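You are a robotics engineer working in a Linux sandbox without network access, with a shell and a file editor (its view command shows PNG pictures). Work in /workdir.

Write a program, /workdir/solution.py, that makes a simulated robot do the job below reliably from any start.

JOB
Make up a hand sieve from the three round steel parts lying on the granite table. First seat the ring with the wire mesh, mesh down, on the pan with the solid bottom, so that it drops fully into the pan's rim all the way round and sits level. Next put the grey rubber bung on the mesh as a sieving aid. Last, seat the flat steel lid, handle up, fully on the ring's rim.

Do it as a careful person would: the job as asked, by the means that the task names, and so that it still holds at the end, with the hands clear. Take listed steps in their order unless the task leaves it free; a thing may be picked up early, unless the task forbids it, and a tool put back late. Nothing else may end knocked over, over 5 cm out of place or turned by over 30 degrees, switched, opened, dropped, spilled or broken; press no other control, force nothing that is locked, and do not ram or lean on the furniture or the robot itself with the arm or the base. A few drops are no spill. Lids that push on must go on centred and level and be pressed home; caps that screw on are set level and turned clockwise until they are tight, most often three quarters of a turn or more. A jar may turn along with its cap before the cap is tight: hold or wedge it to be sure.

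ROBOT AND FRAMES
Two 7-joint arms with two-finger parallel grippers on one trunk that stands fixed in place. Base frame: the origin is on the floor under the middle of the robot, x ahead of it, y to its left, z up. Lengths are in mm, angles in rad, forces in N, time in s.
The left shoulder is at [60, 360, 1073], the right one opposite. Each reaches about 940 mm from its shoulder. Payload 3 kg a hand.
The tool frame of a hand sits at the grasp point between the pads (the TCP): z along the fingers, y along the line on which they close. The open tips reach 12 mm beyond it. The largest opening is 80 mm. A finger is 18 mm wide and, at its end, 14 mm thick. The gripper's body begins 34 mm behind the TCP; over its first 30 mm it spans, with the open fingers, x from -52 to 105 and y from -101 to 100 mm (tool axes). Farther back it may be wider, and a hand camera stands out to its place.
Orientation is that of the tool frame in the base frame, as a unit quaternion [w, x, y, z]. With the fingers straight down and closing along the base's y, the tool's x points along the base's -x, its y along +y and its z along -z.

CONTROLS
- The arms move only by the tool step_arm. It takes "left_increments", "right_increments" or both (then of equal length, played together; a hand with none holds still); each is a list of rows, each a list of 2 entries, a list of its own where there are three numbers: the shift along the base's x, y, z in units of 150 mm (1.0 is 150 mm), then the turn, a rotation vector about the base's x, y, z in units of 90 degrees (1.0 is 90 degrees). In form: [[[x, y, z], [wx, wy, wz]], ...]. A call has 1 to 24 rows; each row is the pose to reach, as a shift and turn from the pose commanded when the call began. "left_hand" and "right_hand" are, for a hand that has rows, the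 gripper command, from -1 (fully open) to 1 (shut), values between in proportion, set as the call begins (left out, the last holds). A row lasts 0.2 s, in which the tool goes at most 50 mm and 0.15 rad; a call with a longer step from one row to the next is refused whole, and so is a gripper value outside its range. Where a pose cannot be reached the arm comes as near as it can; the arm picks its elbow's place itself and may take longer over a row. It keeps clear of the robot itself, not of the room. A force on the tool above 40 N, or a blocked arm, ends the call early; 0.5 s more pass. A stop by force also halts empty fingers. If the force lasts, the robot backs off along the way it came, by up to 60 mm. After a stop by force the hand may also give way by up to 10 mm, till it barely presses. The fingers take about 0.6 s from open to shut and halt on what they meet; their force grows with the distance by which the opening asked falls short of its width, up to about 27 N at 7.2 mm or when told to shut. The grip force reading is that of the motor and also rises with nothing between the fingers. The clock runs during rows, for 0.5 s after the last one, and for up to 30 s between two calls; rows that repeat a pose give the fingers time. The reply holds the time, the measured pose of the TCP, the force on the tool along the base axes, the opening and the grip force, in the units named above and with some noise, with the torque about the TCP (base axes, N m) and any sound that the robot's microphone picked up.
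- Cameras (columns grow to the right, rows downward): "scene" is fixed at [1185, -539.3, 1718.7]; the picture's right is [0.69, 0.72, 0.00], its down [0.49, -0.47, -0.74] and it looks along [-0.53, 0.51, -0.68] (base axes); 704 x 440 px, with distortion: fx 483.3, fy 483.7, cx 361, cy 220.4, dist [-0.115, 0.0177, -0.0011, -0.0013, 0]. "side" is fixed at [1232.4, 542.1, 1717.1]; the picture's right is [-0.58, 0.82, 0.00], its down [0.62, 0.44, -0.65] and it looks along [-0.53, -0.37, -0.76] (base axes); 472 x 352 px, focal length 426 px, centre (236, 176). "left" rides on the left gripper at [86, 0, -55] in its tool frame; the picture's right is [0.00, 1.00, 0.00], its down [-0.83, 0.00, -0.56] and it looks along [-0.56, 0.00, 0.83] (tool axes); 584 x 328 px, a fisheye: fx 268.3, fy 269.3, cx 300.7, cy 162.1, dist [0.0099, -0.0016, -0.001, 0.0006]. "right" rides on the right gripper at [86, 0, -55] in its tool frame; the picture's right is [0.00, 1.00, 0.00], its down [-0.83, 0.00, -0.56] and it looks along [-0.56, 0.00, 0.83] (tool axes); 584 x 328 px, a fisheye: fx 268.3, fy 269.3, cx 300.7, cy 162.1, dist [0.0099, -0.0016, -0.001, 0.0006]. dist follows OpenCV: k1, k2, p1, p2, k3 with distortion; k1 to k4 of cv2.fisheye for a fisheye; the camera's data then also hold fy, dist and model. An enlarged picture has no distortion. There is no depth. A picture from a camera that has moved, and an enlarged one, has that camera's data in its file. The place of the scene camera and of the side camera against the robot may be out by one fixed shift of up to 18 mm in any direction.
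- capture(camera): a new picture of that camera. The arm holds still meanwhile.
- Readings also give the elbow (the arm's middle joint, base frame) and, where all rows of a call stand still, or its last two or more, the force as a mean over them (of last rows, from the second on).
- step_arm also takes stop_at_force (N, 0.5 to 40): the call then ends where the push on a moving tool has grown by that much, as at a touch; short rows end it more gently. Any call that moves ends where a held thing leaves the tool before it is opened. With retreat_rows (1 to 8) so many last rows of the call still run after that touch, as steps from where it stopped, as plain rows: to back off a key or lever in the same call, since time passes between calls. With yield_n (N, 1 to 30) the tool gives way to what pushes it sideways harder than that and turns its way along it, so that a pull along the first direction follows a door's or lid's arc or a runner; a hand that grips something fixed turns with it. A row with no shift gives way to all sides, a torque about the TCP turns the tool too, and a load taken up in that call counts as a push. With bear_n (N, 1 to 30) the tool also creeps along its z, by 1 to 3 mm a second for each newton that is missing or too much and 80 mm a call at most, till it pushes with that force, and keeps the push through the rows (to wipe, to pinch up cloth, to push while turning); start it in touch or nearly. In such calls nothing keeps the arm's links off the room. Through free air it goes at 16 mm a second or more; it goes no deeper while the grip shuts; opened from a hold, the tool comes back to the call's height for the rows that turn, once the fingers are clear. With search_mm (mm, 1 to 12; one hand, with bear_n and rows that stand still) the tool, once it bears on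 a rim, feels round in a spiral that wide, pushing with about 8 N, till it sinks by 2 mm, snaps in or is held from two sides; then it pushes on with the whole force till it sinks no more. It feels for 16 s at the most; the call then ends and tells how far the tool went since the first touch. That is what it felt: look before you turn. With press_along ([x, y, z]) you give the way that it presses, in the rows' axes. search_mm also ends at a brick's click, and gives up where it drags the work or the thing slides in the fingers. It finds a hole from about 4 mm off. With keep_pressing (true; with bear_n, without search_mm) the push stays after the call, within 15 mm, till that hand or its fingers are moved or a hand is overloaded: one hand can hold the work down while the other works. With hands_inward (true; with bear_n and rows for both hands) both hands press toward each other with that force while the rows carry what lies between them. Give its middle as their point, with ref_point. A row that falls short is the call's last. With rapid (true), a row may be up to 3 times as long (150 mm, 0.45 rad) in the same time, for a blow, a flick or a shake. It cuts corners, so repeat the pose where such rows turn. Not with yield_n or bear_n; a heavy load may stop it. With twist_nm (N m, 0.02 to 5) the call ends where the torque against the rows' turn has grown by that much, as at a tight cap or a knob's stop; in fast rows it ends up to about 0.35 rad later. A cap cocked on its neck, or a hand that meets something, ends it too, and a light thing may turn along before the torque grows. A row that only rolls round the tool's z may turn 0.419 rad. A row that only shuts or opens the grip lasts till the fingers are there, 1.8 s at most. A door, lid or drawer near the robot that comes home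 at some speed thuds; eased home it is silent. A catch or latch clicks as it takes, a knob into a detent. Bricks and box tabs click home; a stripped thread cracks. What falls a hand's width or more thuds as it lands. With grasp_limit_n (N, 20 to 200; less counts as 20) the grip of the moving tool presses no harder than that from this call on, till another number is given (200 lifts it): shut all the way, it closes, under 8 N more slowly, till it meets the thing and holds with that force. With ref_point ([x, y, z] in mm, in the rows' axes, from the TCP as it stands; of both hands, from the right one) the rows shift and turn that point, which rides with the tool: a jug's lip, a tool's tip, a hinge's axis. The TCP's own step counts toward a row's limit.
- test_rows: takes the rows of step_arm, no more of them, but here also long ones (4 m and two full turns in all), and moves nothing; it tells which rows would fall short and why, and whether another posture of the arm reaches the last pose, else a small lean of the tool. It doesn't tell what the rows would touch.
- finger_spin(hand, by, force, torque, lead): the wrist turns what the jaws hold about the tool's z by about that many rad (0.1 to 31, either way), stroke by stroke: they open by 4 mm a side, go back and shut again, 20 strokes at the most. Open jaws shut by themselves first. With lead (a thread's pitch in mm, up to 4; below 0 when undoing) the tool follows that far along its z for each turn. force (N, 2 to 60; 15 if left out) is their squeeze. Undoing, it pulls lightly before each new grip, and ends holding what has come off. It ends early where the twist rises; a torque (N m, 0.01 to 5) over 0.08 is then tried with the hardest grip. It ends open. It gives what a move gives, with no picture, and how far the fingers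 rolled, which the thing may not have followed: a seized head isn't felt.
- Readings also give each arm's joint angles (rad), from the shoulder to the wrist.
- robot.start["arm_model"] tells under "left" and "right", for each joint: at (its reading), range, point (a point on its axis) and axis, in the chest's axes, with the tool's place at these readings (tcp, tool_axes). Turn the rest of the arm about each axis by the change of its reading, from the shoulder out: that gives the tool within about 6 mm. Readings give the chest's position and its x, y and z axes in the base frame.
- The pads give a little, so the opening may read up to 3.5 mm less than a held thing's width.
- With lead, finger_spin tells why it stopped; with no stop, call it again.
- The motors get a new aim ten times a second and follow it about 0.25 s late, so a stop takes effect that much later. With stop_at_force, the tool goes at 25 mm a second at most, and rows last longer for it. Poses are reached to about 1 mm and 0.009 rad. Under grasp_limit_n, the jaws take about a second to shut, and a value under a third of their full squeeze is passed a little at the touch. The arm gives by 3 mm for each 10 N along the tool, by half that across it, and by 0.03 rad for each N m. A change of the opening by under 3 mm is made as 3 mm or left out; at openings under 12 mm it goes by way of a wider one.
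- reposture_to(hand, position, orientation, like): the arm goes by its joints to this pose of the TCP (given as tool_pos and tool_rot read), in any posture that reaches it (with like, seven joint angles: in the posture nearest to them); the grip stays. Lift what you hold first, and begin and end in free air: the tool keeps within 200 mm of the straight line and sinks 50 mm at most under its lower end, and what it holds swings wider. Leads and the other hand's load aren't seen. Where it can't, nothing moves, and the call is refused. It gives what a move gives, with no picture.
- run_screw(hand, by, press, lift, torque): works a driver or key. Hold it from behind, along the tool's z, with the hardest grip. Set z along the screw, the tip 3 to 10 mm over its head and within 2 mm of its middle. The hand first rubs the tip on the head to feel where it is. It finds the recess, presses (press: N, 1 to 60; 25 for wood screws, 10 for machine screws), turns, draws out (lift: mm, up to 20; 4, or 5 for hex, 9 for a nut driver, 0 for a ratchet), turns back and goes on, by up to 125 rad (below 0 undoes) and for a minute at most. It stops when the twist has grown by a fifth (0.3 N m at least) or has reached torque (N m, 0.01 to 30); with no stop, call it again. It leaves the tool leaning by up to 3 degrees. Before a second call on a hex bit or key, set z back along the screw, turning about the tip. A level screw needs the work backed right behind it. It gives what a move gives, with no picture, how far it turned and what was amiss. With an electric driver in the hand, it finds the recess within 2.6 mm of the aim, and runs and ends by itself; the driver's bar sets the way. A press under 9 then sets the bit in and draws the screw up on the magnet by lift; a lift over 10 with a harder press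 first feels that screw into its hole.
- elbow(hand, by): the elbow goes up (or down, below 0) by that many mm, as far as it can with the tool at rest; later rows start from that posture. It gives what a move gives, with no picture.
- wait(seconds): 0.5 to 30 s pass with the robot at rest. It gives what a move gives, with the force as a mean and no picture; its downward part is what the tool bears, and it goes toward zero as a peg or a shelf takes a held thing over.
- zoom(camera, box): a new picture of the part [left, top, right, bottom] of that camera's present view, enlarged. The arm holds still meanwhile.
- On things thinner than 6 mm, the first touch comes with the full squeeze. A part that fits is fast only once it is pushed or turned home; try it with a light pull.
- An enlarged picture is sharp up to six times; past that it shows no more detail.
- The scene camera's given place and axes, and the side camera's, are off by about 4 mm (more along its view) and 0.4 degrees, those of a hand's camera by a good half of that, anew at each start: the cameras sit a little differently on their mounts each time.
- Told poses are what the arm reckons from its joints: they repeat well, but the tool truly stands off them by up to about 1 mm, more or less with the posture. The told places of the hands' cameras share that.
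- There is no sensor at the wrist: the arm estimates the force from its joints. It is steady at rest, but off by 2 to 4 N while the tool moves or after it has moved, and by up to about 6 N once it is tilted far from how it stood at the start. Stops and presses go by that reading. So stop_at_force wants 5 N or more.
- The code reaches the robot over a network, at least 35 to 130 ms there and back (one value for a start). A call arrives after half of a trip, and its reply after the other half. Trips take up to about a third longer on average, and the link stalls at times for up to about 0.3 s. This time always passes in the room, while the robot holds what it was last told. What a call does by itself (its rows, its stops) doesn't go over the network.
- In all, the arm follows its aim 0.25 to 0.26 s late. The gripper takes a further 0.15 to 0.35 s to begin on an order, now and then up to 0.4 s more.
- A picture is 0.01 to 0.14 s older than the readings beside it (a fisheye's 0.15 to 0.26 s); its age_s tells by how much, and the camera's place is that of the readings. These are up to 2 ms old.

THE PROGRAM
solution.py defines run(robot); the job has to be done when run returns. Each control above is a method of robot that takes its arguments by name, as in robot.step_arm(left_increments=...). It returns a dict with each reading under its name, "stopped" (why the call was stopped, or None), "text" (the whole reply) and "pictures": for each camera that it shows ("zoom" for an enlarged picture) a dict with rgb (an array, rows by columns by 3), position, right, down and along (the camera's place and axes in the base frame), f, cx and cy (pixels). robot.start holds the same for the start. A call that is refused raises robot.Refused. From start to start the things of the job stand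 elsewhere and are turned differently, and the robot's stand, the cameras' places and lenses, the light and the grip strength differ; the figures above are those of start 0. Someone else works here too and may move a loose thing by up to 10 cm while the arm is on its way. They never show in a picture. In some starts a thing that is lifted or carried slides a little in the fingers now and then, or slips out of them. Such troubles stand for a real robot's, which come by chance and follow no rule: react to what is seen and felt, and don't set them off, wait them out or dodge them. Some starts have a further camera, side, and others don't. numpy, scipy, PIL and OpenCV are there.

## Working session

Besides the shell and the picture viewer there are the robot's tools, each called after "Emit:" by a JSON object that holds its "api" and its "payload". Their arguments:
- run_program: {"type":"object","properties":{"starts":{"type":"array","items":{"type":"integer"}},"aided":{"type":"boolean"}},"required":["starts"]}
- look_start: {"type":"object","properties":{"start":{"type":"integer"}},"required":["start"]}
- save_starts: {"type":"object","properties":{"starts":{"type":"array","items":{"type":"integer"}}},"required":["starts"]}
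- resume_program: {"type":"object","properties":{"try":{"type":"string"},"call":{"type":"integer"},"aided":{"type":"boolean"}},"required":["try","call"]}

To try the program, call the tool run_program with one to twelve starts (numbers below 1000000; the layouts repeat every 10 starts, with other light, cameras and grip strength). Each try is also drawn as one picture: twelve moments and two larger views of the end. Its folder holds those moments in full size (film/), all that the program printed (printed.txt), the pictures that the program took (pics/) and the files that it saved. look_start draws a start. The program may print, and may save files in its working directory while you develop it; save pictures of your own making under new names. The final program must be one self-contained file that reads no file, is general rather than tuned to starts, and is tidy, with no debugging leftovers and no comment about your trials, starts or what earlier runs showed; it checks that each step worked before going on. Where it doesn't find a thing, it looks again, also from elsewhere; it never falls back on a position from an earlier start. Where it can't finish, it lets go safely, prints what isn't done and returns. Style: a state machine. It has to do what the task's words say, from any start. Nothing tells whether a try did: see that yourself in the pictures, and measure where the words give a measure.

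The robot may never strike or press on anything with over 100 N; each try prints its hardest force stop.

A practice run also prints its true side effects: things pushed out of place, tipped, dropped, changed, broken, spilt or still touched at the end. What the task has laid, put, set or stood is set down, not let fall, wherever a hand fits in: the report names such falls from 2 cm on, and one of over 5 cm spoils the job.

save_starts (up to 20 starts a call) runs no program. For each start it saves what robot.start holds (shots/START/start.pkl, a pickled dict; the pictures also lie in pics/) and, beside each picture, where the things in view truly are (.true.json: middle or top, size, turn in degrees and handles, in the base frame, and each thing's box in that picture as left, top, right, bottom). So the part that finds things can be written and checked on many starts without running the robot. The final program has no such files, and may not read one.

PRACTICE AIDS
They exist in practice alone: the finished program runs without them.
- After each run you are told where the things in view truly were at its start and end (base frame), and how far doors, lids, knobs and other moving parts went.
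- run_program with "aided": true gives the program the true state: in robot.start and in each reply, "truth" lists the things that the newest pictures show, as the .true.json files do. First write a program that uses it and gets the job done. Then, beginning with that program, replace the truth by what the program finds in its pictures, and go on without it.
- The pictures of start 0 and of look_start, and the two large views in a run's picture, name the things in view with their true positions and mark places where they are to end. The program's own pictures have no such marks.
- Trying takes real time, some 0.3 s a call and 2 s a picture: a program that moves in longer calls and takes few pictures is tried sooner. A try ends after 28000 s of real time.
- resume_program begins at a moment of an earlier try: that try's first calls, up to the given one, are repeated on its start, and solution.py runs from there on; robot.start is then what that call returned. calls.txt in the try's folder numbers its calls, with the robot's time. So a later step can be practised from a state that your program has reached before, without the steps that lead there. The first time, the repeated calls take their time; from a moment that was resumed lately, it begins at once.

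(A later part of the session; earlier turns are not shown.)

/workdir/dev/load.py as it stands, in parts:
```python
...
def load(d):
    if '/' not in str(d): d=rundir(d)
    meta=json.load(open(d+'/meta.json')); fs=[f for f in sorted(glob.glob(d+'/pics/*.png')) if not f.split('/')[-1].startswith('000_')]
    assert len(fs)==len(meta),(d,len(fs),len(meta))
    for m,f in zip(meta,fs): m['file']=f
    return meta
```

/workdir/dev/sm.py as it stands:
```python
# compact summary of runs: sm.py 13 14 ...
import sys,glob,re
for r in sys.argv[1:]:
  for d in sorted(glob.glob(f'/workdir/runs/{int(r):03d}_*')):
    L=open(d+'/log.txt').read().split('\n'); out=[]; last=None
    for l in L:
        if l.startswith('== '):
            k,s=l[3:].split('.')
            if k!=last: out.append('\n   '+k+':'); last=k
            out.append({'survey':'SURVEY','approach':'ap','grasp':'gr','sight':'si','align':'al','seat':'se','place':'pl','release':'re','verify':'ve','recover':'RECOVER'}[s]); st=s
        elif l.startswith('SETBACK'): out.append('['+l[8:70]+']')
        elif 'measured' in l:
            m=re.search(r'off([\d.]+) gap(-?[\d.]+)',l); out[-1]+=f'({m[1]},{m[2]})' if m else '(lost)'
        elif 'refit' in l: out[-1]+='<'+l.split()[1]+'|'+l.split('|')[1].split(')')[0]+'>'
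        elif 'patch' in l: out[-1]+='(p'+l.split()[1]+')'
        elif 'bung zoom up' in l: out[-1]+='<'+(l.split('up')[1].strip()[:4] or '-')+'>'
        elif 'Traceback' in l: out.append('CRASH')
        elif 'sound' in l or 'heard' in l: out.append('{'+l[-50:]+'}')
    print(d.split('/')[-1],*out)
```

Emit:
{"api": "run_program", "payload": {"starts": [22,24,26,27,29], "aided": true}}

```text
start 22: the program ran to its end; ended at 148 s after 89 calls; force stops 0; side effects: none; picture: runs/018_start22/film.png
truly, at the start (base frame, mm): test sieve middle [693.0, 327.0, 900.0], turned -70.0 degrees; pan sieve rim top [693.0, 8.0, 922.0], turned 164.0 degrees; rubber bung middle [701.0, -255.0, 883.0], turned -178.0 degrees; sieve lid middle [715.0, -404.0, 886.0], turned -95.0 degrees; 850 micron sieve rim top [693.0, 327.0, 922.0], turned -154.0 degrees; receiver pan middle [693.0, 8.0, 900.0], turned -176.0 degrees; centrifuge tube middle [895.0, 231.0, 934.0], turned -98.0 degrees; centrifuge tube middle [895.0, 189.0, 934.0], turned -92.0 degrees; centrifuge tube middle [895.0, 273.0, 934.0], turned -93.0 degrees; centrifuge tube middle [895.0, 147.0, 934.0], turned -87.0 degrees; tube rack middle [895.0, 210.0, 900.0], turned -90.0 degrees
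truly, at the end (base frame, mm): test sieve middle [693.0, 6.0, 952.0], turned -128.0 degrees; pan sieve rim top [693.0, 8.0, 922.0], turned 164.0 degrees; rubber bung middle [694.0, 7.0, 947.0], turned -163.0 degrees; sieve lid middle [693.0, 6.0, 990.0], turned -45.0 degrees; 850 micron sieve rim top [693.0, 6.0, 974.0], turned 148.0 degrees; screw cap middle [888.0, -170.0, 965.0], turned -97.0 degrees; receiver pan middle [693.0, 8.0, 900.0], turned -176.0 degrees; centrifuge tube middle [895.0, 189.0, 934.0], turned -92.0 degrees; centrifuge tube middle [895.0, 147.0, 934.0], turned -87.0 degrees; centrifuge tube middle [895.0, 231.0, 934.0], turned -98.0 degrees; centrifuge tube middle [895.0, 273.0, 934.0], turned -93.0 degrees; measuring cylinder middle [885.0, -290.0, 970.0], turned -86.0 degrees; sample jar middle [888.0, -170.0, 920.0], turned -97.0 degrees; tube rack middle [895.0, 210.0, 900.0], turned -90.0 degrees
truly, parts that move: blue pedestal top drawer slides from 0 (shut) to 400 (open) mm: 0 at the start, 0 to 0 on the way, 0 at the end; centrifuge timer knob turns from 0 (shut) to 120 (open) degrees: 0 at the start, 0 to 0 on the way, 0 at the end; centrifuge speed knob turns from 0 (shut) to 210 (open) degrees: 0 at the start, 0 to 0 on the way, 0 at the end; centrifuge start button slides from 0 (shut) to 2 (open) mm: -0 at the start, -0 to -0 on the way, -0 at the end; blue pedestal second drawer slides from 0 (shut) to 400 (open) mm: 0 at the start, 0 to 0 on the way, 0 at the end; sieve shaker power switch turns from -7 (shut) to 7 (open) degrees: -7 at the start, -7 to -7 on the way, -7 at the end; sieve shaker amplitude knob turns from 0 (shut) to 180 (open) degrees: 0 at the start, 0 to 0 on the way, 0 at the end; tapped density tester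 on button slides from 0 (shut) to 2 (open) mm: -0 at the start, -0 to -0 on the way, -0 at the end
Setback with the ring (sight): injected drop at 0.36
The hand sieve is made up.

start 24: the program ran to its end; ended at 210 s after 125 calls; force stops 0; side effects: none; picture: runs/018_start24/film.png
truly, at the start (base frame, mm): test sieve middle [698.0, 330.0, 900.0], turned -32.0 degrees; pan sieve rim top [695.0, -45.0, 922.0], turned -5.0 degrees; rubber bung middle [633.0, -217.0, 883.0], turned 49.0 degrees; sieve lid middle [720.0, -370.0, 886.0], turned 180.0 degrees; 850 micron sieve rim top [698.0, 330.0, 922.0], turned -116.0 degrees; receiver pan middle [695.0, -45.0, 900.0], turned 15.0 degrees; screw cap middle [888.0, -170.0, 965.0], turned -97.0 degrees; measuring cylinder middle [885.0, -290.0, 970.0], turned -86.0 degrees; sample jar middle [888.0, -170.0, 920.0], turned -97.0 degrees
truly, at the end (base frame, mm): test sieve middle [695.0, -46.0, 952.0], turned -66.0 degrees; pan sieve rim top [695.0, -45.0, 922.0], turned -5.0 degrees; rubber bung middle [695.0, -50.0, 947.0], turned -56.0 degrees; sieve lid middle [696.0, -46.0, 990.0], turned -90.0 degrees; 850 micron sieve rim top [695.0, -46.0, 974.0], turned -150.0 degrees; screw cap middle [888.0, -170.0, 965.0], turned -97.0 degrees; receiver pan middle [695.0, -45.0, 900.0], turned 15.0 degrees; centrifuge tube middle [895.0, 147.0, 934.0], turned -87.0 degrees; measuring cylinder middle [885.0, -290.0, 970.0], turned -86.0 degrees; centrifuge tube middle [895.0, 189.0, 934.0], turned -92.0 degrees; centrifuge tube middle [895.0, 231.0, 934.0], turned -98.0 degrees; sample jar middle [888.0, -170.0, 920.0], turned -97.0 degrees; centrifuge tube middle [895.0, 273.0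, 934.0], turned -93.0 degrees; tube rack middle [895.0, 210.0, 900.0], turned -90.0 degrees
truly, parts that move: blue pedestal top drawer slides from 0 (shut) to 400 (open) mm: 0 at the start, 0 to 0 on the way, 0 at the end; centrifuge timer knob turns from 0 (shut) to 120 (open) degrees: 0 at the start, 0 to 0 on the way, 0 at the end; centrifuge speed knob turns from 0 (shut) to 210 (open) degrees: 0 at the start, 0 to 0 on the way, 0 at the end; centrifuge start button slides from 0 (shut) to 2 (open) mm: -0 at the start, -0 to -0 on the way, -0 at the end; blue pedestal second drawer slides from 0 (shut) to 400 (open) mm: 0 at the start, 0 to 0 on the way, 0 at the end; sieve shaker power switch turns from -7 (shut) to 7 (open) degrees: -7 at the start, -7 to -7 on the way, -7 at the end; sieve shaker timer knob turns from 0 (shut) to 240 (open) degrees: 0 at the start, 0 to 0 on the way, 0 at the end; sieve shaker amplitude knob turns from 0 (shut) to 180 (open) degrees: 0 at the start, 0 to 0 on the way, 0 at the end
Setback with the ring (sight): injected drop at 0.89
Setback with the lid (align): the right arm fell short of its goal
The hand sieve is made up.

start 26: the program ran to its end; ended at 177 s after 119 calls; force stops 0; side effects: none; picture: runs/018_start26/film.png
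truly, at the start (base frame, mm): test sieve middle [740.0, 274.0, 900.0], turned 90.0 degrees; pan sieve rim top [758.0, 41.0, 922.0], turned 160.0 degrees; rubber bung middle [847.0, -120.0, 883.0], turned -18.0 degrees; sieve lid middle [739.0, -317.0, 886.0], turned -24.0 degrees; 850 micron sieve rim top [740.0, 274.0, 922.0], turned 6.0 degrees; measuring cylinder middle [935.0, -240.0, 970.0], turned -86.0 degrees; screw cap middle [938.0, -120.0, 965.0], turned -97.0 degrees; sample jar middle [938.0, -120.0, 920.0], turned -97.0 degrees; receiver pan middle [758.0, 41.0, 900.0], turned -180.0 degrees; measuring cylinder middle [1020.0, -195.0, 970.0], turned -95.0 degrees
truly, at the end (base frame, mm): test sieve middle [759.0, 40.0, 952.0], turned 70.0 degrees; pan sieve rim top [758.0, 41.0, 922.0], turned 160.0 degrees; rubber bung middle [741.0, 28.0, 947.0], turned -109.0 degrees; sieve lid middle [760.0, 39.0, 990.0], turned 0.0 degrees; 850 micron sieve rim top [759.0, 40.0, 974.0], turned -14.0 degrees; screw cap middle [940.0, -120.0, 965.0], turned -97.0 degrees; receiver pan middle [758.0, 41.0, 900.0], turned -180.0 degrees; centrifuge tube middle [945.0, 197.0, 934.0], turned -87.0 degrees; centrifuge tube middle [945.0, 239.0, 934.0], turned -92.0 degrees; centrifuge tube middle [945.0, 281.0, 934.0], turned -98.0 degrees; measuring cylinder middle [935.0, -240.0, 970.0], turned -86.0 degrees; centrifuge tube middle [945.0, 323.0, 934.0], turned -93.0 degrees; sample jar middle [940.0, -120.0, 920.0], turned -97.0 degrees; tube rack middle [945.0, 260.0, 900.0], turned -90.0 degrees
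truly, parts that move: blue pedestal top drawer slides from 0 (shut) to 400 (open) mm: 0 at the start, 0 to 0 on the way, 0 at the end; centrifuge speed knob turns from 0 (shut) to 210 (open) degrees: 0 at the start, 0 to 0 on the way, 0 at the end; centrifuge timer knob turns from 0 (shut) to 120 (open) degrees: 0 at the start, 0 to 0 on the way, 0 at the end; blue pedestal second drawer slides from 0 (shut) to 400 (open) mm: 0 at the start, 0 to 0 on the way, 0 at the end; sieve shaker power switch turns from -7 (shut) to 7 (open) degrees: -7 at the start, -7 to -7 on the way, -7 at the end; sieve shaker amplitude knob turns from 0 (shut) to 180 (open) degrees: 0 at the start, 0 to 0 on the way, 0 at the end; sieve shaker timer knob turns from 0 (shut) to 240 (open) degrees: 0 at the start, 0 to 0 on the way, 0 at the end; tapped density tester on button slides from 0 (shut) to 2 (open) mm: -0 at the start, -0 to -0 on the way, -0 at the end
Setback with the ring (sight): injected drop at 0.41
Setback with the bung (grasp): the hand met something on its way down
The hand sieve is made up.

start 27: the program ran to its end; ended at 148 s after 92 calls; force stops 0; side effects: none; picture: runs/018_start27/film.png
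truly, at the start (base frame, mm): test sieve middle [675.0, 390.0, 900.0], turned -79.0 degrees; pan sieve rim top [720.0, 70.0, 922.0], turned 160.0 degrees; rubber bung middle [649.0, -66.0, 883.0], turned -119.0 degrees; sieve lid middle [694.0, -255.0, 886.0], turned 175.0 degrees; 850 micron sieve rim top [675.0, 390.0, 922.0], turned -163.0 degrees; receiver pan middle [720.0, 70.0, 900.0], turned -180.0 degrees; screw cap middle [888.0, -70.0, 965.0], turned -97.0 degrees; measuring cylinder middle [885.0, -190.0, 970.0], turned -86.0 degrees
truly, at the end (base frame, mm): test sieve middle [720.0, 70.0, 952.0], turned -133.0 degrees; pan sieve rim top [720.0, 70.0, 922.0], turned 160.0 degrees; rubber bung middle [700.0, 52.0, 947.0], turned -89.0 degrees; sieve lid middle [720.0, 70.0, 990.0], turned -45.0 degrees; 850 micron sieve rim top [720.0, 70.0, 974.0], turned 143.0 degrees; screw cap middle [888.0, -70.0, 965.0], turned -97.0 degrees; receiver pan middle [720.0, 70.0, 900.0], turned -180.0 degrees; measuring cylinder middle [885.0, -190.0, 970.0], turned -86.0 degrees; centrifuge tube middle [901.0, 249.0, 934.0], turned -88.0 degrees; centrifuge tube middle [900.0, 291.0, 934.0], turned -88.0 degrees; centrifuge tube middle [896.0, 331.0, 934.0], turned -96.0 degrees; sample jar middle [888.0, -70.0, 920.0], turned -97.0 degrees; centrifuge tube middle [896.0, 373.0, 934.0], turned -91.0 degrees; tube rack middle [897.0, 310.0, 900.0], turned -89.0 degrees; measuring cylinder middle [970.0, -145.0, 970.0], turned -95.0 degrees
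truly, parts that move: blue pedestal top drawer slides from 0 (shut) to 400 (open) mm: 0 at the start, 0 to 0 on the way, 0 at the end; centrifuge timer knob turns from 0 (shut) to 120 (open) degrees: 0 at the start, 0 to 0 on the way, 0 at the end; blue pedestal second drawer slides from 0 (shut) to 400 (open) mm: 0 at the start, 0 to 0 on the way, 0 at the end; centrifuge speed knob turns from 0 (shut) to 210 (open) degrees: 0 at the start, 0 to 0 on the way, 0 at the end; sieve shaker power switch turns from -7 (shut) to 7 (open) degrees: -7 at the start, -7 to -7 on the way, -7 at the end; sieve shaker timer knob turns from 0 (shut) to 240 (open) degrees: 0 at the start, 0 to 0 on the way, 0 at the end; centrifuge start button slides from 0 (shut) to 2 (open) mm: -0 at the start, -0 to -0 on the way, -0 at the end; sieve shaker amplitude knob turns from 0 (shut) to 180 (open) degrees: 0 at the start, 0 to 0 on the way, 0 at the end
Setback with the ring (sight): injected drop at 0.95
The hand sieve is made up.

start 29: the program ran to its end; ended at 162 s after 103 calls; force stops 0; side effects: none; picture: runs/018_start29/film.png
truly, at the start (base frame, mm): test sieve middle [755.0, 230.0, 900.0], turned 94.0 degrees; pan sieve rim top [743.0, -9.0, 922.0], turned -27.0 degrees; rubber bung middle [730.0, -292.0, 883.0], turned -147.0 degrees; sieve lid middle [724.0, -442.0, 886.0], turned -178.0 degrees; 850 micron sieve rim top [755.0, 230.0, 922.0], turned 10.0 degrees; centrifuge tube middle [945.0, 281.0, 934.0], turned -98.0 degrees; centrifuge tube middle [945.0, 239.0, 934.0], turned -92.0 degrees; centrifuge tube middle [945.0, 323.0, 934.0], turned -93.0 degrees; centrifuge tube middle [945.0, 197.0, 934.0], turned -87.0 degrees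; tube rack middle [945.0, 260.0, 900.0], turned -90.0 degrees; receiver pan middle [743.0, -9.0, 900.0], turned -7.0 degrees
truly, at the end (base frame, mm): test sieve middle [743.0, -10.0, 952.0], turned 77.0 degrees; pan sieve rim top [743.0, -9.0, 922.0], turned -27.0 degrees; rubber bung middle [742.0, -9.0, 947.0], turned -117.0 degrees; sieve lid middle [743.0, -10.0, 990.0], turned -44.0 degrees; 850 micron sieve rim top [743.0, -10.0, 974.0], turned -7.0 degrees; screw cap middle [938.0, -120.0, 965.0], turned -97.0 degrees; receiver pan middle [743.0, -9.0, 900.0], turned -7.0 degrees; measuring cylinder middle [935.0, -240.0, 970.0], turned -86.0 degrees; centrifuge tube middle [945.0, 197.0, 934.0], turned -87.0 degrees; centrifuge tube middle [945.0, 239.0, 934.0], turned -92.0 degrees; centrifuge tube middle [945.0, 281.0, 934.0], turned -98.0 degrees; sample jar middle [938.0, -120.0, 920.0], turned -97.0 degrees; centrifuge tube middle [945.0, 323.0, 934.0], turned -93.0 degrees; tube rack middle [945.0, 260.0, 900.0], turned -90.0 degrees
truly, parts that move: blue pedestal top drawer slides from 0 (shut) to 400 (open) mm: 0 at the start, 0 to 0 on the way, 0 at the end; centrifuge speed knob turns from 0 (shut) to 210 (open) degrees: 0 at the start, 0 to 0 on the way, 0 at the end; centrifuge timer knob turns from 0 (shut) to 120 (open) degrees: 0 at the start, 0 to 0 on the way, 0 at the end; blue pedestal second drawer slides from 0 (shut) to 400 (open) mm: 0 at the start, 0 to 0 on the way, 0 at the end; sieve shaker power switch turns from -7 (shut) to 7 (open) degrees: -7 at the start, -7 to -7 on the way, -7 at the end; sieve shaker timer knob turns from 0 (shut) to 240 (open) degrees: 0 at the start, 0 to 0 on the way, 0 at the end; tapped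 density tester on button slides from 0 (shut) to 2 (open) mm: -0 at the start, -0 to -0 on the way, -0 at the end; sieve shaker amplitude knob turns from 0 (shut) to 180 (open) degrees: 0 at the start, 0 to 0 on the way, 0 at the end
Setback with the ring (grasp): the fingers stand 0.0 mm apart, not on it
Setback with the ring (sight): injected drop at 0.47
The hand sieve is made up.
```

```bash
cd /workdir && python3 dev/sm.py 18; grep -n -B14 -A3 "SETBACK the right arm" runs/018_start24/log.txt | cut -c1-230; echo; grep -n -B22 -A1 "SETBACK the hand met" runs/018_start26/log.txt | cut -c1-230
```

```text
018_start22 
   ring: SURVEY<0.92> ap gr si<0.92|-0.1,0.1> [injected drop at 0.36] RECOVER SURVEY<0.92> ap gr si<0.91|0.5,-0.3> al(9.0,42.4) al(0.4,13.8) se(0.8,1.2) re ve(0.7,-0.3) 
   bung: ap<0.93> gr si pl re ve(p0.88) 
   lid: ap gr si<0.83|0.4,-0.1> al(1.9,43.3) al(0.4,13.4) se(0.5,1.1) re ve(0.4,0.8)
018_start24 
   ring: SURVEY<0.94> ap gr si<0.90|-0.1,0.1> [injected drop at 0.89] RECOVER SURVEY<0.84> ap gr si si<0.85|-0.3,0.2> al(4.3,49.9) al(0.4,13.6) se(0.5,1.6) re ve(0.5,0.2) 
   bung: ap<0.94> gr si pl re ve(p0.87) 
   lid: ap gr si<0.87|1.1,-0.5> al(2.7,43.5) al<0.88|6.8,1.1>(10.9,-5.6) al(11.7,46.4) al(9.7,32.6) [the right arm fell short of its goal] RECOVER SURVEY ap gr si<0.88|0.8,-0.7> al(3.3,42.7) al(0.4,13.3) se(0.3,0.7) re ve(0.2,0.4)
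018_start26 
   ring: SURVEY<0.89> ap gr si<0.88|0.2,0.4> [injected drop at 0.41] RECOVER SURVEY<0.88> ap gr si<0.86|-0.2,-0.1> al(8.5,41.7) al(0.3,12.8) se(0.8,0.6) re ve(0.7,0.1) 
   bung: ap<0.94> gr [the hand met something on its way down] RECOVER SURVEY(p0.00)(p0.00)<0.35><0.36><0.48><0.36><0.24><0.32>(p0.29)(p0.29)<0.92> ap<0.78> gr si pl re ve(p0.88) 
   lid: ap gr si<0.91|0.2,-0.0> al(2.8,45.6) al(1.2,47.6) al(0.5,43.5) al(0.2,14.1) se(0.9,1.0) re ve(1.0,1.0)
018_start27 
   ring: SURVEY<0.94> ap gr si<0.87|0.0,0.1> [injected drop at 0.95] RECOVER SURVEY<0.87> ap gr si si<0.90|0.2,0.4> al(5.0,52.0) al(0.3,13.5) se<0.88|0.0,0.1>(0.8,1.6) re ve(1.0,1.5) 
   bung: ap<0.94> gr si pl re ve(p0.88) 
   lid: ap gr si<0.98|-0.0,0.6> al(1.8,42.6) al(0.4,12.2) se(0.3,1.1) re ve(0.5,1.0)
018_start29 
   ring: SURVEY<0.91> ap gr [the fingers stand 0.0 mm apart, not on it] RECOVER SURVEY<0.92> ap gr si<0.87|0.2,-0.8> [injected drop at 0.47] RECOVER SURVEY<-><0.93> ap gr si<0.88|0.7,-1.0> al(5.9,39.6) al(1.0,13.9) se(1.4,0.6) re ve(0.3,0.7) 
   bung: ap<0.92> gr si pl re ve(p0.86) 
   lid: ap gr si<0.99|0.3,0.3> al(0.8,41.8) al(1.0,13.5) se(0.1,1.1) re ve(0.2,0.7)
154-#85 t136.7 right n4 [697.1, 23.4, 1013.1] [0.009, -0.259, 0.966, -0.01] F[-0.5, 0.4, -2.8] w3.7 g40.0 q1.215,0.159 
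155-== lid.align
156-#86 zoom left pic31 lid.align sieve[695, -46, 952]t0 bung[695, -50, 947]t0 lid[696, -46, 1004]t1 pan[695, -45, 900]t0
157-   refit 0.88 (695.6,-58.9,969.5|6.8,1.1) from (694.6,-48.0,999.5|0.3,0.0)
158-   measured (695.6,-58.9,969.5|6.8,1.1) expected (694.6,-48.0,999.5|0.3,0.0) base (694.5,-48.0,982.5|0.3,0.0) off10.9 gap-5.6
159-#87 t140.3 right n10 [691.3, 32.4, 1074.1] [0.065, -0.257, 0.964, -0.015] F[-0.8, -1.1, -4.8] w3.7 g40.1 q1.257,0.293 
160-== lid.align
161-#88 zoom left pic32 lid.align sieve[695, -46, 952]t0 bung[695, -50, 947]t0 lid[691, -37, 1064]t7 pan[695, -45, 900]t0
162-   measured (693.5,-59.5,1030.6|1.5,-0.5) expected (694.7,-48.0,1029.5|0.3,0.0) base (694.5,-48.0,982.5|0.3,0.0) off11.7 gap46.4
163-#89 t142.3 right n3 [691.5, 44.8, 1072.2] [0.075, -0.256, 0.963, -0.022] F[-0.9, 0.3, -3.4] w3.7 g40.2 q1.196,0.447 
164-== lid.align
165-#90 zoom left pic33 lid.align sieve[695, -46, 952]t0 bung[695, -50, 947]t0 lid[691, -24, 1062]t8 pan[695, -45, 900]t0
166-   measured (695.5,-57.6,1012.3|4.2,0.5) expected (694.7,-48.0,1029.5|0.3,0.0) base (694.5,-48.0,982.5|0.3,0.0) off9.7 gap32.6
167-#91 t143.4 right n4 [689.6, 47.4, 1078.6] [0.087, -0.256, 0.962, -0.022] F[-1.3, 1.1, -3.7] w3.7 g40.4 q1.216,0.469 
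168:SETBACK the right arm fell short of its goal
169-#92 capture scene pic34 setback sieve[695, -46, 952]t0 bung[695, -50, 947]t0 lid[690, -22, 1068]t10 pan[695, -45, 900]t0
170-== lid.recover
171-#93 t144.5 right n2 [689.1, 48.0, 1087.5] [0.086, -0.256, 0.963, -0.023] F[-1.6, 0.3, -4.0] w3.7 g40.3 q1.199,0.461 

80-#42 zoom right pic17 ring.seat sieve[759, 40, 952]t0 bung[847, -120, 883]t0 lid[739, -317, 886]t0 pan[758, 41, 900]t0
81-   measured (760.4,39.9,981.3|0.3,0.5) expected (759.4,40.5,980.4|-0.0,0.2) base (759.7,40.0,929.4|-0.0,0.3) off0.8 gap0.6
82-== ring.release
83-#43 t61.8 left n4 [752.7, 139.0, 962.0] [-0.001, 0.0, 1.0, -0.005] F[1.3, -1.2, -0.7] w35.5 g0.1 q1.381,0.312 
84-#44 t63.3 left n5 [752.8, 139.0, 1021.9] [-0.001, 0.0, 1.0, -0.005] F[-0.4, -1.3, -1.8] w35.5 g0.0 q1.306,0.312 
85-#45 t68.1 left n21 [670.8, 211.4, 1221.0] [0.12, 0.509, 0.849, -0.073] F[-0.6, -2.2, -0.8] w35.5 g0.1 q1.616,-0.946 
86-== ring.verify
87-#46 zoom right pic18 ring.verify sieve[759, 40, 952]t0 bung[847, -120, 883]t0 lid[739, -317, 886]t0 pan[758, 41, 900]t0
88-   measured (760.3,40.1,981.0|0.2,0.4) expected (760.4,39.9,981.3|0.3,0.5) base (759.7,40.0,929.4|-0.0,0.3) off0.7 gap0.1
89-   scene z869.1 pan(760.3,40.1,929.1|0.0,0.0) lid(737.3,-319.0,881.3|0.0,0.0) bung(850.4,-122.1,882.3|0.0,0.0) ring(760.3,40.1,981.1|0.0,0.0)
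90-== bung.approach
91-#47 t72.5 left n18 [670.7, 209.7, 1220.6] [0.12, 0.511, 0.848, -0.073] F[1.6, 0.2, -1.9] w79.8 g0.0 q1.614,-0.949 
92-#47 t72.5 right n18 [848.9, -123.3, 972.7] [0.156, -0.605, 0.779, 0.045] F[-0.4, -0.2, 0.0] w48.0 g0.0 q1.035,-1.112 
93-#48 capture right pic19 bung.approach sieve[759, 40, 952]t0 bung[847, -120, 883]t0 lid[739, -317, 886]t0 pan[758, 41, 900]t0
94-#49 zoom right pic20 bung.approach sieve[759, 40, 952]t0 bung[847, -120, 883]t0 lid[739, -317, 886]t0 pan[758, 41, 900]t0
95-   bung zoom up 0.94[848, -118, 882] 0.36[845, -130, 882]
96-   bung zoom lying 0.81[848, -117, 879] 0.30[844, -128, 879]
97-   scene z869.1 pan(760.3,40.1,929.1|0.0,0.0) lid(737.3,-319.0,881.3|0.0,0.0) bung(847.9,-118.1,882.1|0.0,0.0) ring(760.3,40.1,981.1|0.0,0.0)
98-   plan right (847.5,-119.8,892.8|4.4,16.4) (738.5,27.6,957.5|4.3,7.4) roll13,-15
99-== bung.grasp
100-#50 t74.7 right n4 [847.9, -119.8, 939.3] [0.122, -0.602, 0.784, 0.088] F[-2.4, 1.0, 3.3] w48.0 g0.1 q0.846,-1.108 
101-#51 t76.0 right n8 [850.6, -119.6, 936.4] [0.133, -0.601, 0.784, 0.079] F[0.1, 1.7, 0.0] w48.0 g0.0 q0.894,-1.11 stopped in row 4 (right hand): the force on the tool changed by as much as was asked; the commanded pose now l
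102:SETBACK the hand met something on its way down
103-#52 capture scene pic21 setback sieve[759, 40, 952]t0 bung[847, -120, 883]t0 lid[739, -317, 886]t0 pan[758, 41, 900]t0
```

View /workdir/runs/018_start27/film.png

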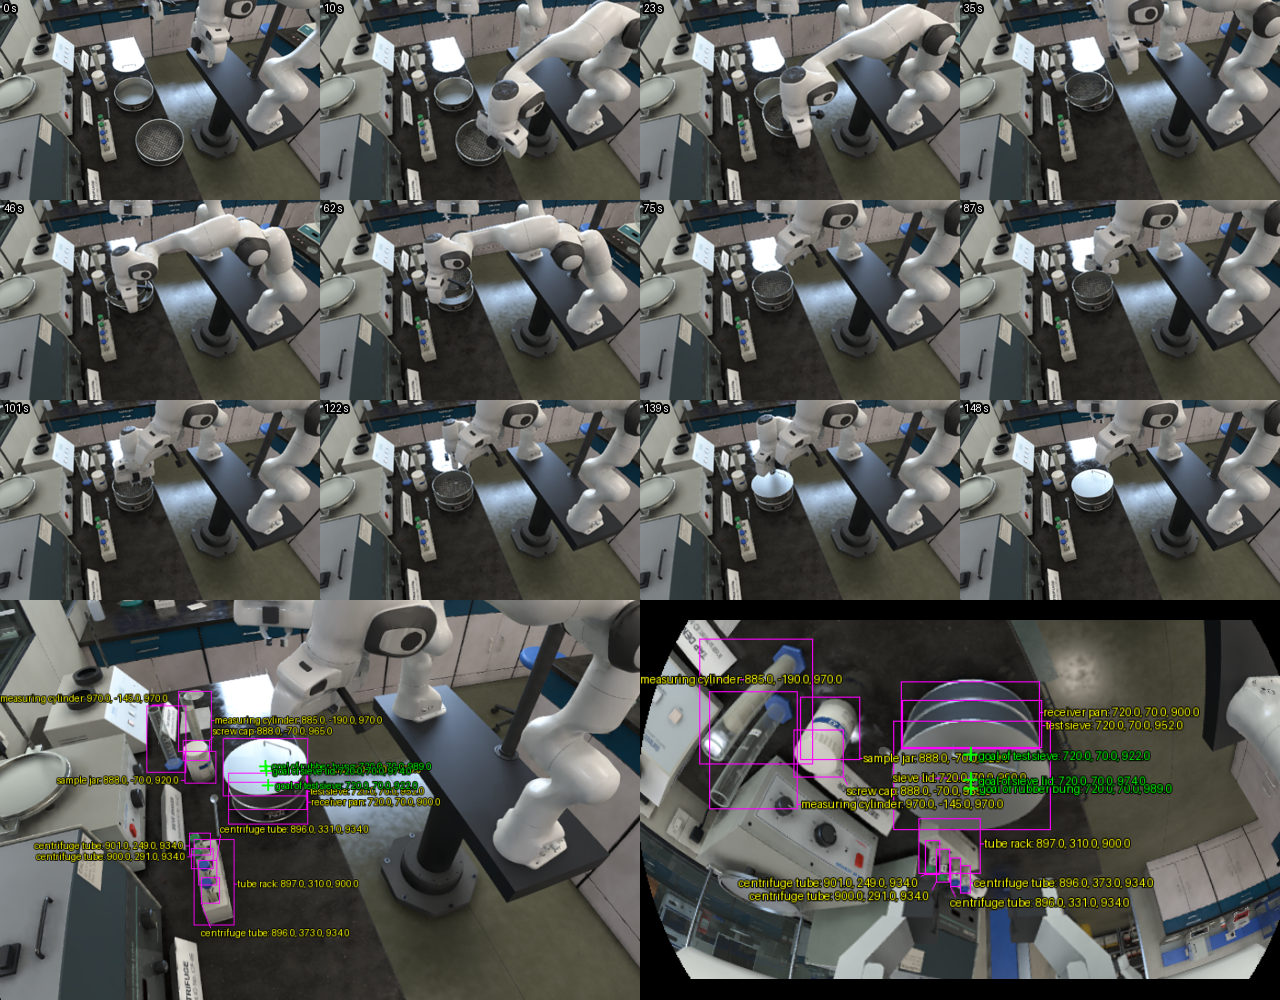

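```bash
cd /workdir && cat dev/pics.py dev/t11.py dev/bset.py dev/lib.py dev/load.py; sed -n '/ring.recover/,/ring.align/p' runs/018_start27/log.txt | cut -c1-200; python3 dev/pics.py a.png 2 640 18s24:30,31,32,33
```

```text
# pics.py out.png cols width run:idx,idx ... 
import sys,os,glob; sys.path.insert(0,'/workdir/dev')
from load import *
out='/workdir/v/'+sys.argv[1]; cols=int(sys.argv[2]); W=int(sys.argv[3])
if os.path.exists(out): os.remove(out)
ims=[]
for a in sys.argv[4:]:
    r,ix=a.split(':'); M=load(r)
    for i in ix.split(','):
        m=M[int(i)]; im=cv2.imread(m['file']); h=int(im.shape[0]*W/im.shape[1]); im=cv2.resize(im,(W,h),interpolation=cv2.INTER_AREA if W<im.shape[1] else cv2.INTER_CUBIC)
        cv2.putText(im,f"{r}:{i} {m['tag']}",(3,14),0,0.45,(0,255,255),1); ims.append(im)
rows=[]
for k in range(0,len(ims),cols):
    row=ims[k:k+cols]; H=max(i.shape[0] for i in row); row=[cv2.copyMakeBorder(i,0,H-i.shape[0],0,0,0) for i in row]
    while len(row)<cols: row.append(np.zeros_like(row[0]))
    rows.append(np.hstack(row))
cv2.imwrite(out,np.vstack(rows))
# refit_held from perturbed expectations
from bset import *
rng=np.random.default_rng(0)
def tp(t,k):
    c=np.array(t[NAME[k]]['centre']); return level(c+UP*(-4 if k=='lid' else 30))
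R=[]
for d,i,m,v in allviews([int(a) for a in sys.argv[1:]],pred=lambda m:'measure_sag' in m['stack'] or m['tag'].endswith('align')):
    k=m['tag'].split('.')[0]; p=tp(m['truth'],k); tl=m['truth'][NAME[k]]['tilt']
    tool=v.hands[1-HANDS.index(m['cam'])][0]; pv=p.to_local(tool.pos); out=[]
    for n in range(4):
        a=rng.normal(size=3)*(0.08 if n else 0); rot=turn(a); e=p@Pose(pv-rot@pv+UP*rng.uniform(0,28)*(n>0),rot)
        t=time.time(); f=refit_held(v,k,e,e.to_local(tool.pos)+0*pv); out.append((f.support,np.linalg.norm(f.pose.pos-p.pos),math.degrees(f.pose.tilt)-tl,time.time()-t))
    o=np.array(out); bad=(o[:,0]<.72)|(o[:,1]>8)|(abs(o[:,2])>2.5)
    R.append(o)
    if bad.any() or o[0,0]<.88: print(d,i,m['tag'],o.round(2)[:,:3].tolist())
R=np.concatenate(R); print(len(R),'time',np.percentile(R[:,3],[50,90,100]).round(2))
from lib import *
def allviews(runs,kinds=('zoom',),pred=lambda m:True):
    for d in sorted(glob.glob('/workdir/runs/*')):
        if int(d.split('/')[-1][:3]) not in runs or not os.path.exists(d+'/meta.json'): continue
        try: M=load(d)
        except AssertionError: continue
        dl={}
        for i,m in enumerate(M):
            if m['cam'] not in HANDS: continue
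            h=HANDS.index(m['cam'])
            if m['cam'] not in dl and m['kind']=='capture':
                v=mview(m)
                if v.hands[h][1]>75: dl[m['cam']]=mount_error(v,*v.hands[h])[0]
            if m['kind'] not in kinds or m['cam'] not in dl or not pred(m): continue
            v=mview(m); v.camera=v.camera.shifted(v.camera.rot@dl[m['cam']])
            yield d.split('/')[-1],i,m,v
def bungset(runs):
    P,N=[],[]
    for d,i,m,v in allviews(runs,pred=lambda m:'confirm_bung' in m['stack'] or 'find_bung' in m['stack']):
        ray=v.camera.axis; aim=v.camera.pos+v.rays(np.array(v.size)/2.)*(883-v.camera.pos[2])/v.rays(np.array(v.size)/2.)[2]
        t=m['truth'].get('rubber bung'); c=t and np.array(t['centre'])
        if t and flat_distance(c,aim)<30: P.append((d,i,v,c,t['tilt']))
        else: N.append((d,i,v,aim,0))
    return P,N
import sys,pickle,time,os; sys.path.insert(0,'/workdir/dev')
from load import *
for _f in ('head','vision','motion','scene','plan','job'):
    if os.path.exists(f'/workdir/dev/{_f}.py'): exec(compile(open(f'/workdir/dev/{_f}.py').read(),_f,'exec'))
def hands(r):
    out=[]
    for h in HANDS:
        w,x,y,z=r[h+'_tool_rot']; out.append((Pose(np.array(r[h+'_tool_pos'],float),Rotation.from_quat([x,y,z,w]).as_matrix()),r[h+'_gripper_width']))
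    return out
def mview(m): return View(pic(m['file']),hands(m['read']))
def startviews(s):
    d=pickle.load(open(f'/workdir/shots/{s}/start.pkl','rb')); th={}
    for f in glob.glob(f'/workdir/shots/{s%10}/pics/*.true.json')+glob.glob(f'/workdir/shots/{s}/pics/*.true.json'):
        for t in json.load(open(f))['things']: th[t['name']]=t
    return [View(d['pictures'][h],hands(d)) for h in HANDS],th
NAME={'ring':'test sieve','pan':'receiver pan','lid':'sieve lid','bung':'rubber bung'}
def truepose(th,k):
    c=np.array(th[NAME[k]]['centre'])
    if k=='bung': return level(c)
    if k=='lid': return level(c+UP*-4,bearing(np.array(th[NAME[k]]['handles'][0])-c))
    return level(c+UP*30)
def draw(view,kind,pose,img,col=(0,255,0),z=1):
    pts,t,o,h=outline(view,kind,pose)
    for u in np.vstack([view.project(pts+o*h[:,None])]): cv2.circle(img,tuple(int(round(x)) for x in ((u+.5)*z-.5)),1 if z>1 else 0,col,-1)
import json,glob,cv2,numpy as np
def pic(f):
    p=json.load(open(f[:-4]+'.json'))
    for k in ('position','right','down','along','dist'):
        if k in p: p[k]=np.array(p[k],float)
    p['rgb']=cv2.imread(f)[:,:,::-1].copy(); return p
def rundir(r):
    r=str(r)
    if 's' in r:
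        a,b=r.split('s'); return glob.glob(f'/workdir/runs/{int(a):03d}_start{b}')[0]
    return sorted(glob.glob(f'/workdir/runs/{int(r):03d}_*'))[0]
def load(d):
    if '/' not in str(d): d=rundir(d)
    meta=json.load(open(d+'/meta.json')); fs=[f for f in sorted(glob.glob(d+'/pics/*.png')) if not f.split('/')[-1].startswith('000_')]
    assert len(fs)==len(meta),(d,len(fs),len(meta))
    for m,f in zip(meta,fs): m['file']=f
    return meta
== ring.recover
#19 t29.6 left n4 [745.4, 179.3, 1004.8] [0.001, -0.001, 1.0, 0.0] F[-0.1, 0.7, 0.7] w35.8 g0.0 q1.443,0.295 
#20 t31.2 left n5 [745.8, 178.9, 1065.4] [0.001, -0.001, 1.0, 0.0] F[-0.6, -0.7, 0.1] w35.8 g0.1 q1.34,0.291 
== ring.survey
#21 t34.9 left n16 [599.6, 230.5, 1185.9] [-0.051, 0.0, 0.999, -0.002] F[0.1, -0.1, 0.9] w79.9 g0.0 q1.703,0.227 
#21 t34.9 right n16 [599.9, -230.1, 1186.6] [-0.051, -0.001, 0.999, 0.002] F[0.5, 0.0, -1.9] w80.0 g0.1 q1.7,0.223 
#22 capture left pic8 ring.survey sieve[755, 82, 960]t0 bung[649, -66, 883]t0 lid[694, -255, 886]t0 pan[720, 70, 900]t0
   mount [ 0.3 -0.2 -3.6] 0.89
#23 capture right pic9 ring.survey sieve[755, 82, 960]t0 bung[649, -66, 883]t0 lid[694, -255, 886]t0 pan[720, 70, 900]t0
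   mount [-2.2  0.2 -0.3] 0.92
#24 zoom left pic10 ring.survey sieve[755, 82, 960]t0 bung[649, -66, 883]t0 lid[694, -255, 886]t0 pan[720, 70, 900]t0
   bung zoom up 0.87[649, -66, 883] 0.29[645, -56, 883]
   bung zoom lying 0.60[650, -67, 880] 0.27[647, -52, 880]
   scene z870.1 pan(756.7,81.0,930.1|0.0,0.0) lid(694.3,-257.6,882.1|0.0,0.0) bung(649.1,-66.4,883.1|0.0,0.0) ring(756.7,81.0,982.1|0.0,0.0)
== ring.approach
#25 t41.1 left n16 [756.6, 180.0, 1051.3] [-0.001, 0.0, 1.0, 0.001] F[-0.3, 0.0, 1.5] w35.6 g0.0 q1.297,0.284 
#25 t41.1 right n16 [666.5, -88.4, 1220.7] [0.119, -0.512, 0.847, 0.072] F[0.2, -0.3, -2.0] w80.0 g0.2 q1.492,-0.738 
#26 capture left pic11 ring.approach sieve[755, 82, 960]t0 bung[649, -66, 883]t0 lid[694, -255, 886]t0 pan[720, 70, 900]t0
   scene z870.2 pan(755.4,81.6,930.2|0.0,0.0) lid(694.3,-257.6,882.1|0.0,0.0) bung(649.1,-66.4,883.1|0.0,0.0) ring(755.4,81.6,982.2|0.0,0.0)
   plan left (755.4,180.6,962.2|0.0,0.0) (755.4,180.6,962.2|0.0,0.0) roll59,59
== ring.grasp
#27 t42.8 left n3 [755.1, 180.8, 1007.2] [-0.001, 0.0, 1.0, 0.002] F[-0.4, 0.0, 0.3] w35.6 g0.1 q1.384,0.286 
#28 t44.9 left n8 [754.9, 180.6, 967.4] [-0.001, 0.0, 1.0, 0.002] F[-0.2, -1.0, 2.4] w35.6 g0.0 q1.428,0.29 
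#29 t46.5 left n5 [754.9, 180.7, 962.1] [-0.001, 0.0, 1.0, 0.002] F[-0.4, -0.2, 2.1] w35.6 g0.1 q1.435,0.29 
#30 t48.4 left n4 [755.0, 180.6, 962.1] [0.0, -0.002, 1.0, 0.001] F[0.2, -0.6, 1.9] w3.9 g34.0 q1.436,0.293 
== ring.sight
#31 t49.8 left n4 [755.2, 181.2, 1004.9] [0.001, 0.001, 1.0, 0.003] F[-0.2, -0.9, -2.2] w3.9 g34.6 q1.389,0.286 
#32 t53.1 left n14 [823.1, 400.0, 1005.0] [0.001, 0.001, 1.0, 0.002] F[-0.3, -0.6, -1.1] w3.9 g33.9 q1.045,-0.042 
#33 capture right pic12 ring.sight sieve[823, 302, 1002]t1 bung[649, -66, 883]t0 lid[694, -255, 886]t0
   scene z870.1 pan(722.5,71.2,930.1|0.0,0.0) lid(694.3,-257.6,882.1|0.0,0.0) bung(649.1,-66.4,883.1|0.0,0.0) ring(823.1,300.4,1025.2|0.0,0.0)
== ring.sight
#34 t56.3 left n12 [815.6, 385.9, 1004.2] [-0.001, 0.129, 0.992, -0.002] F[0.3, 0.0, -3.3] w3.9 g34.4 q1.11,-0.269 
#35 t57.4 right n3 [632.1, -98.4, 1220.4] [0.119, -0.512, 0.848, 0.072] F[-1.1, -0.3, -1.9] w80.0 g0.1 q1.655,-0.749 
#36 capture right pic13 ring.sight sieve[790, 291, 1002]t0 bung[649, -66, 883]t0 lid[694, -255, 886]t0
#37 zoom right pic14 ring.sight sieve[790, 292, 1002]t0 bung[649, -66, 883]t0 lid[694, -255, 886]t0
#38 zoom right pic15 ring.sight sieve[790, 292, 1002]t0 bung[649, -66, 883]t0 lid[694, -255, 886]t0
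   refit 0.90 (792.9,293.1,1032.2|0.2,0.4) from (790.2,289.9,1025.1|0.0,0.0)
#39 t62.0 left n18 [772.8, 158.0, 1005.1] [0.0, 0.258, 0.966, 0.0] F[0.1, 1.2, -2.9] w3.9 g34.5 q1.236,-0.187 
   scene z870.1 pan(722.7,71.7,930.1|0.0,0.0) lid(694.3,-257.6,882.1|0.0,0.0) bung(649.1,-66.4,883.1|0.0,0.0) ring(790.2,289.9,1025.1|0.0,0.0)
== ring.align
```

View /workdir/v/a.png

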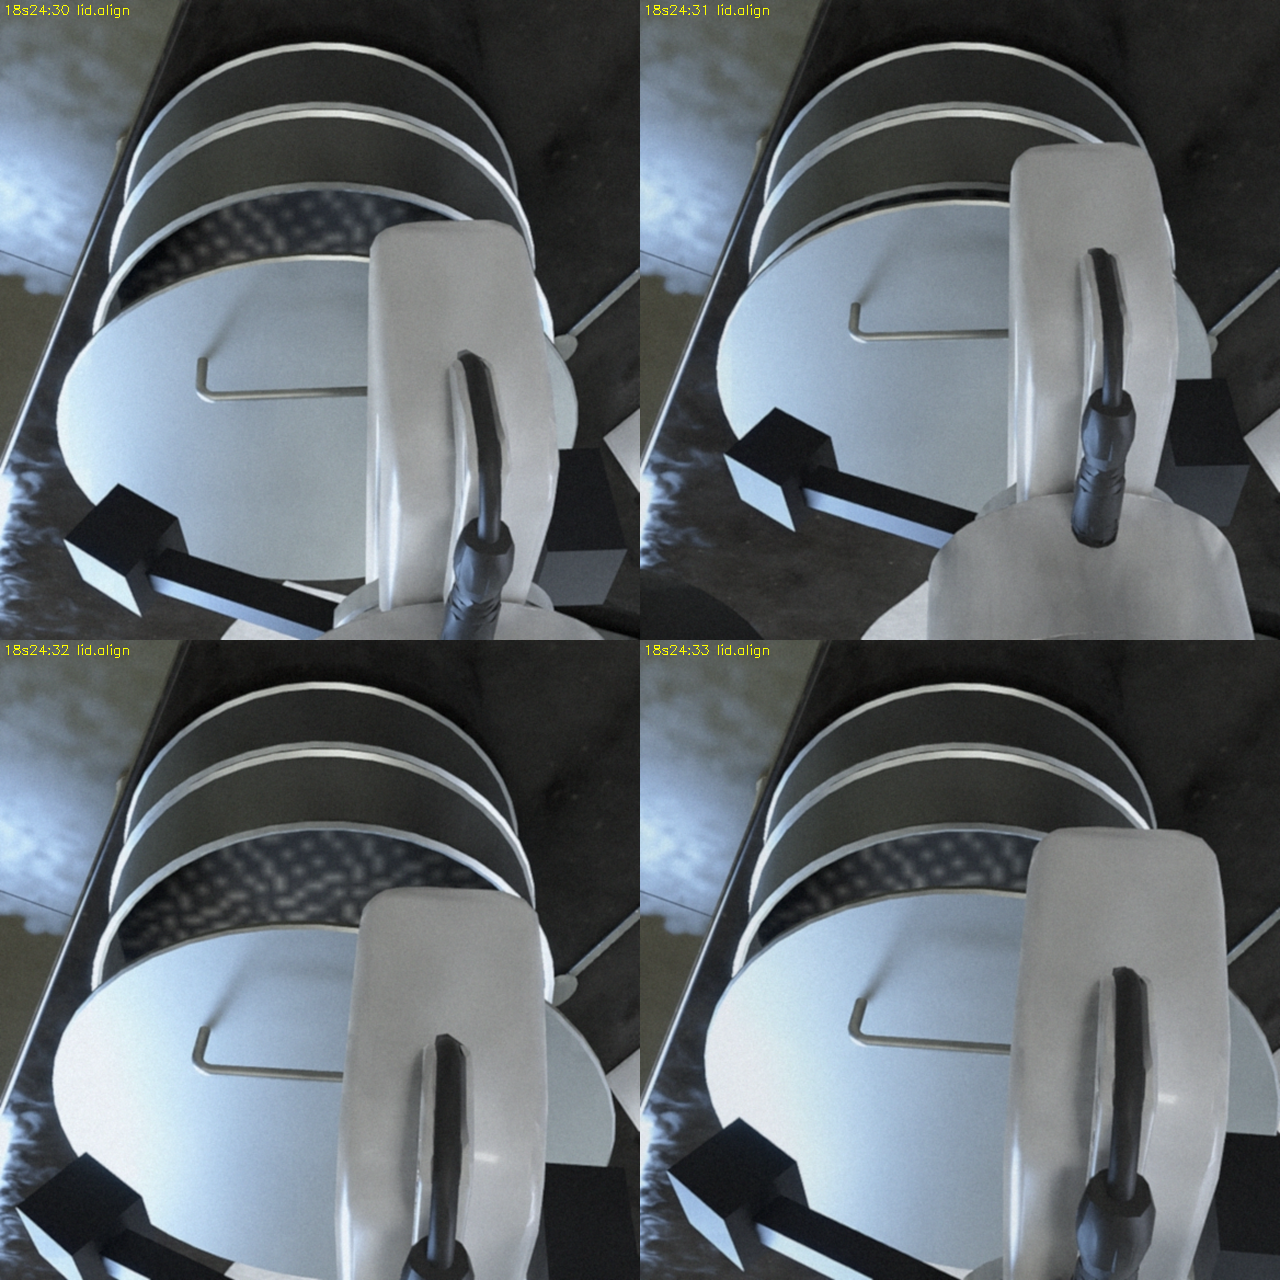

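```bash
cd /workdir && python3 - <<'E'
import json,glob
seen={}
for f in glob.glob('shots/6/pics/*.true.json'):
    for t in json.load(open(f))['things']: seen[(t['name'],tuple(t.get('centre',t.get('top',[0]))))]=t
for k,t in sorted(seen.items()):
    if k[1][0]<1000: print(k,t.get('size'))
E
grep -h -A8 "== bung.approach" runs/0*_start{6,16,26}/log.txt | grep "plan"; python3 dev/pics.py a.png 2 640 18s26:19,21,20
```

```text
('850 micron sieve rim', (740.0, 274.0, 922.0)) [194.0, 194.0]
('centrifuge tube', (945.0, 197.0, 934.0)) [21.0, 20.0, 118.0]
('centrifuge tube', (945.0, 239.0, 934.0)) [21.0, 20.0, 118.0]
('centrifuge tube', (945.0, 281.0, 934.0)) [21.0, 20.0, 118.0]
('centrifuge tube', (945.0, 323.0, 934.0)) [21.0, 20.0, 118.0]
('pan sieve rim', (758.0, 41.0, 922.0)) [194.0, 194.0]
('receiver pan', (758.0, 41.0, 900.0)) [205.0, 204.0, 60.0]
('rubber bung', (847.0, -120.0, 883.0)) [22.0, 22.0, 26.0]
('screw cap', (938.0, -120.0, 965.0)) [67.0, 67.0, 17.0]
('sieve lid', (739.0, -317.0, 886.0)) [212.0, 212.0, 33.0]
('test sieve', (740.0, 274.0, 900.0)) [205.0, 204.0, 60.0]
   plan right (846.1,-119.4,894.3|14.1,7.4) (738.8,23.2,960.2|4.3,7.4) roll87,-14
   plan right (845.9,-119.9,893.3|11.8,6.8) (739.1,24.2,958.7|4.3,7.4) roll58,-14
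   plan right (845.7,-119.3,894.3|15.6,3.5) (738.8,23.2,960.2|4.3,7.4) roll72,-14
   plan right (847.5,-119.8,892.8|4.4,16.4) (738.5,27.6,957.5|4.3,7.4) roll13,-15
```

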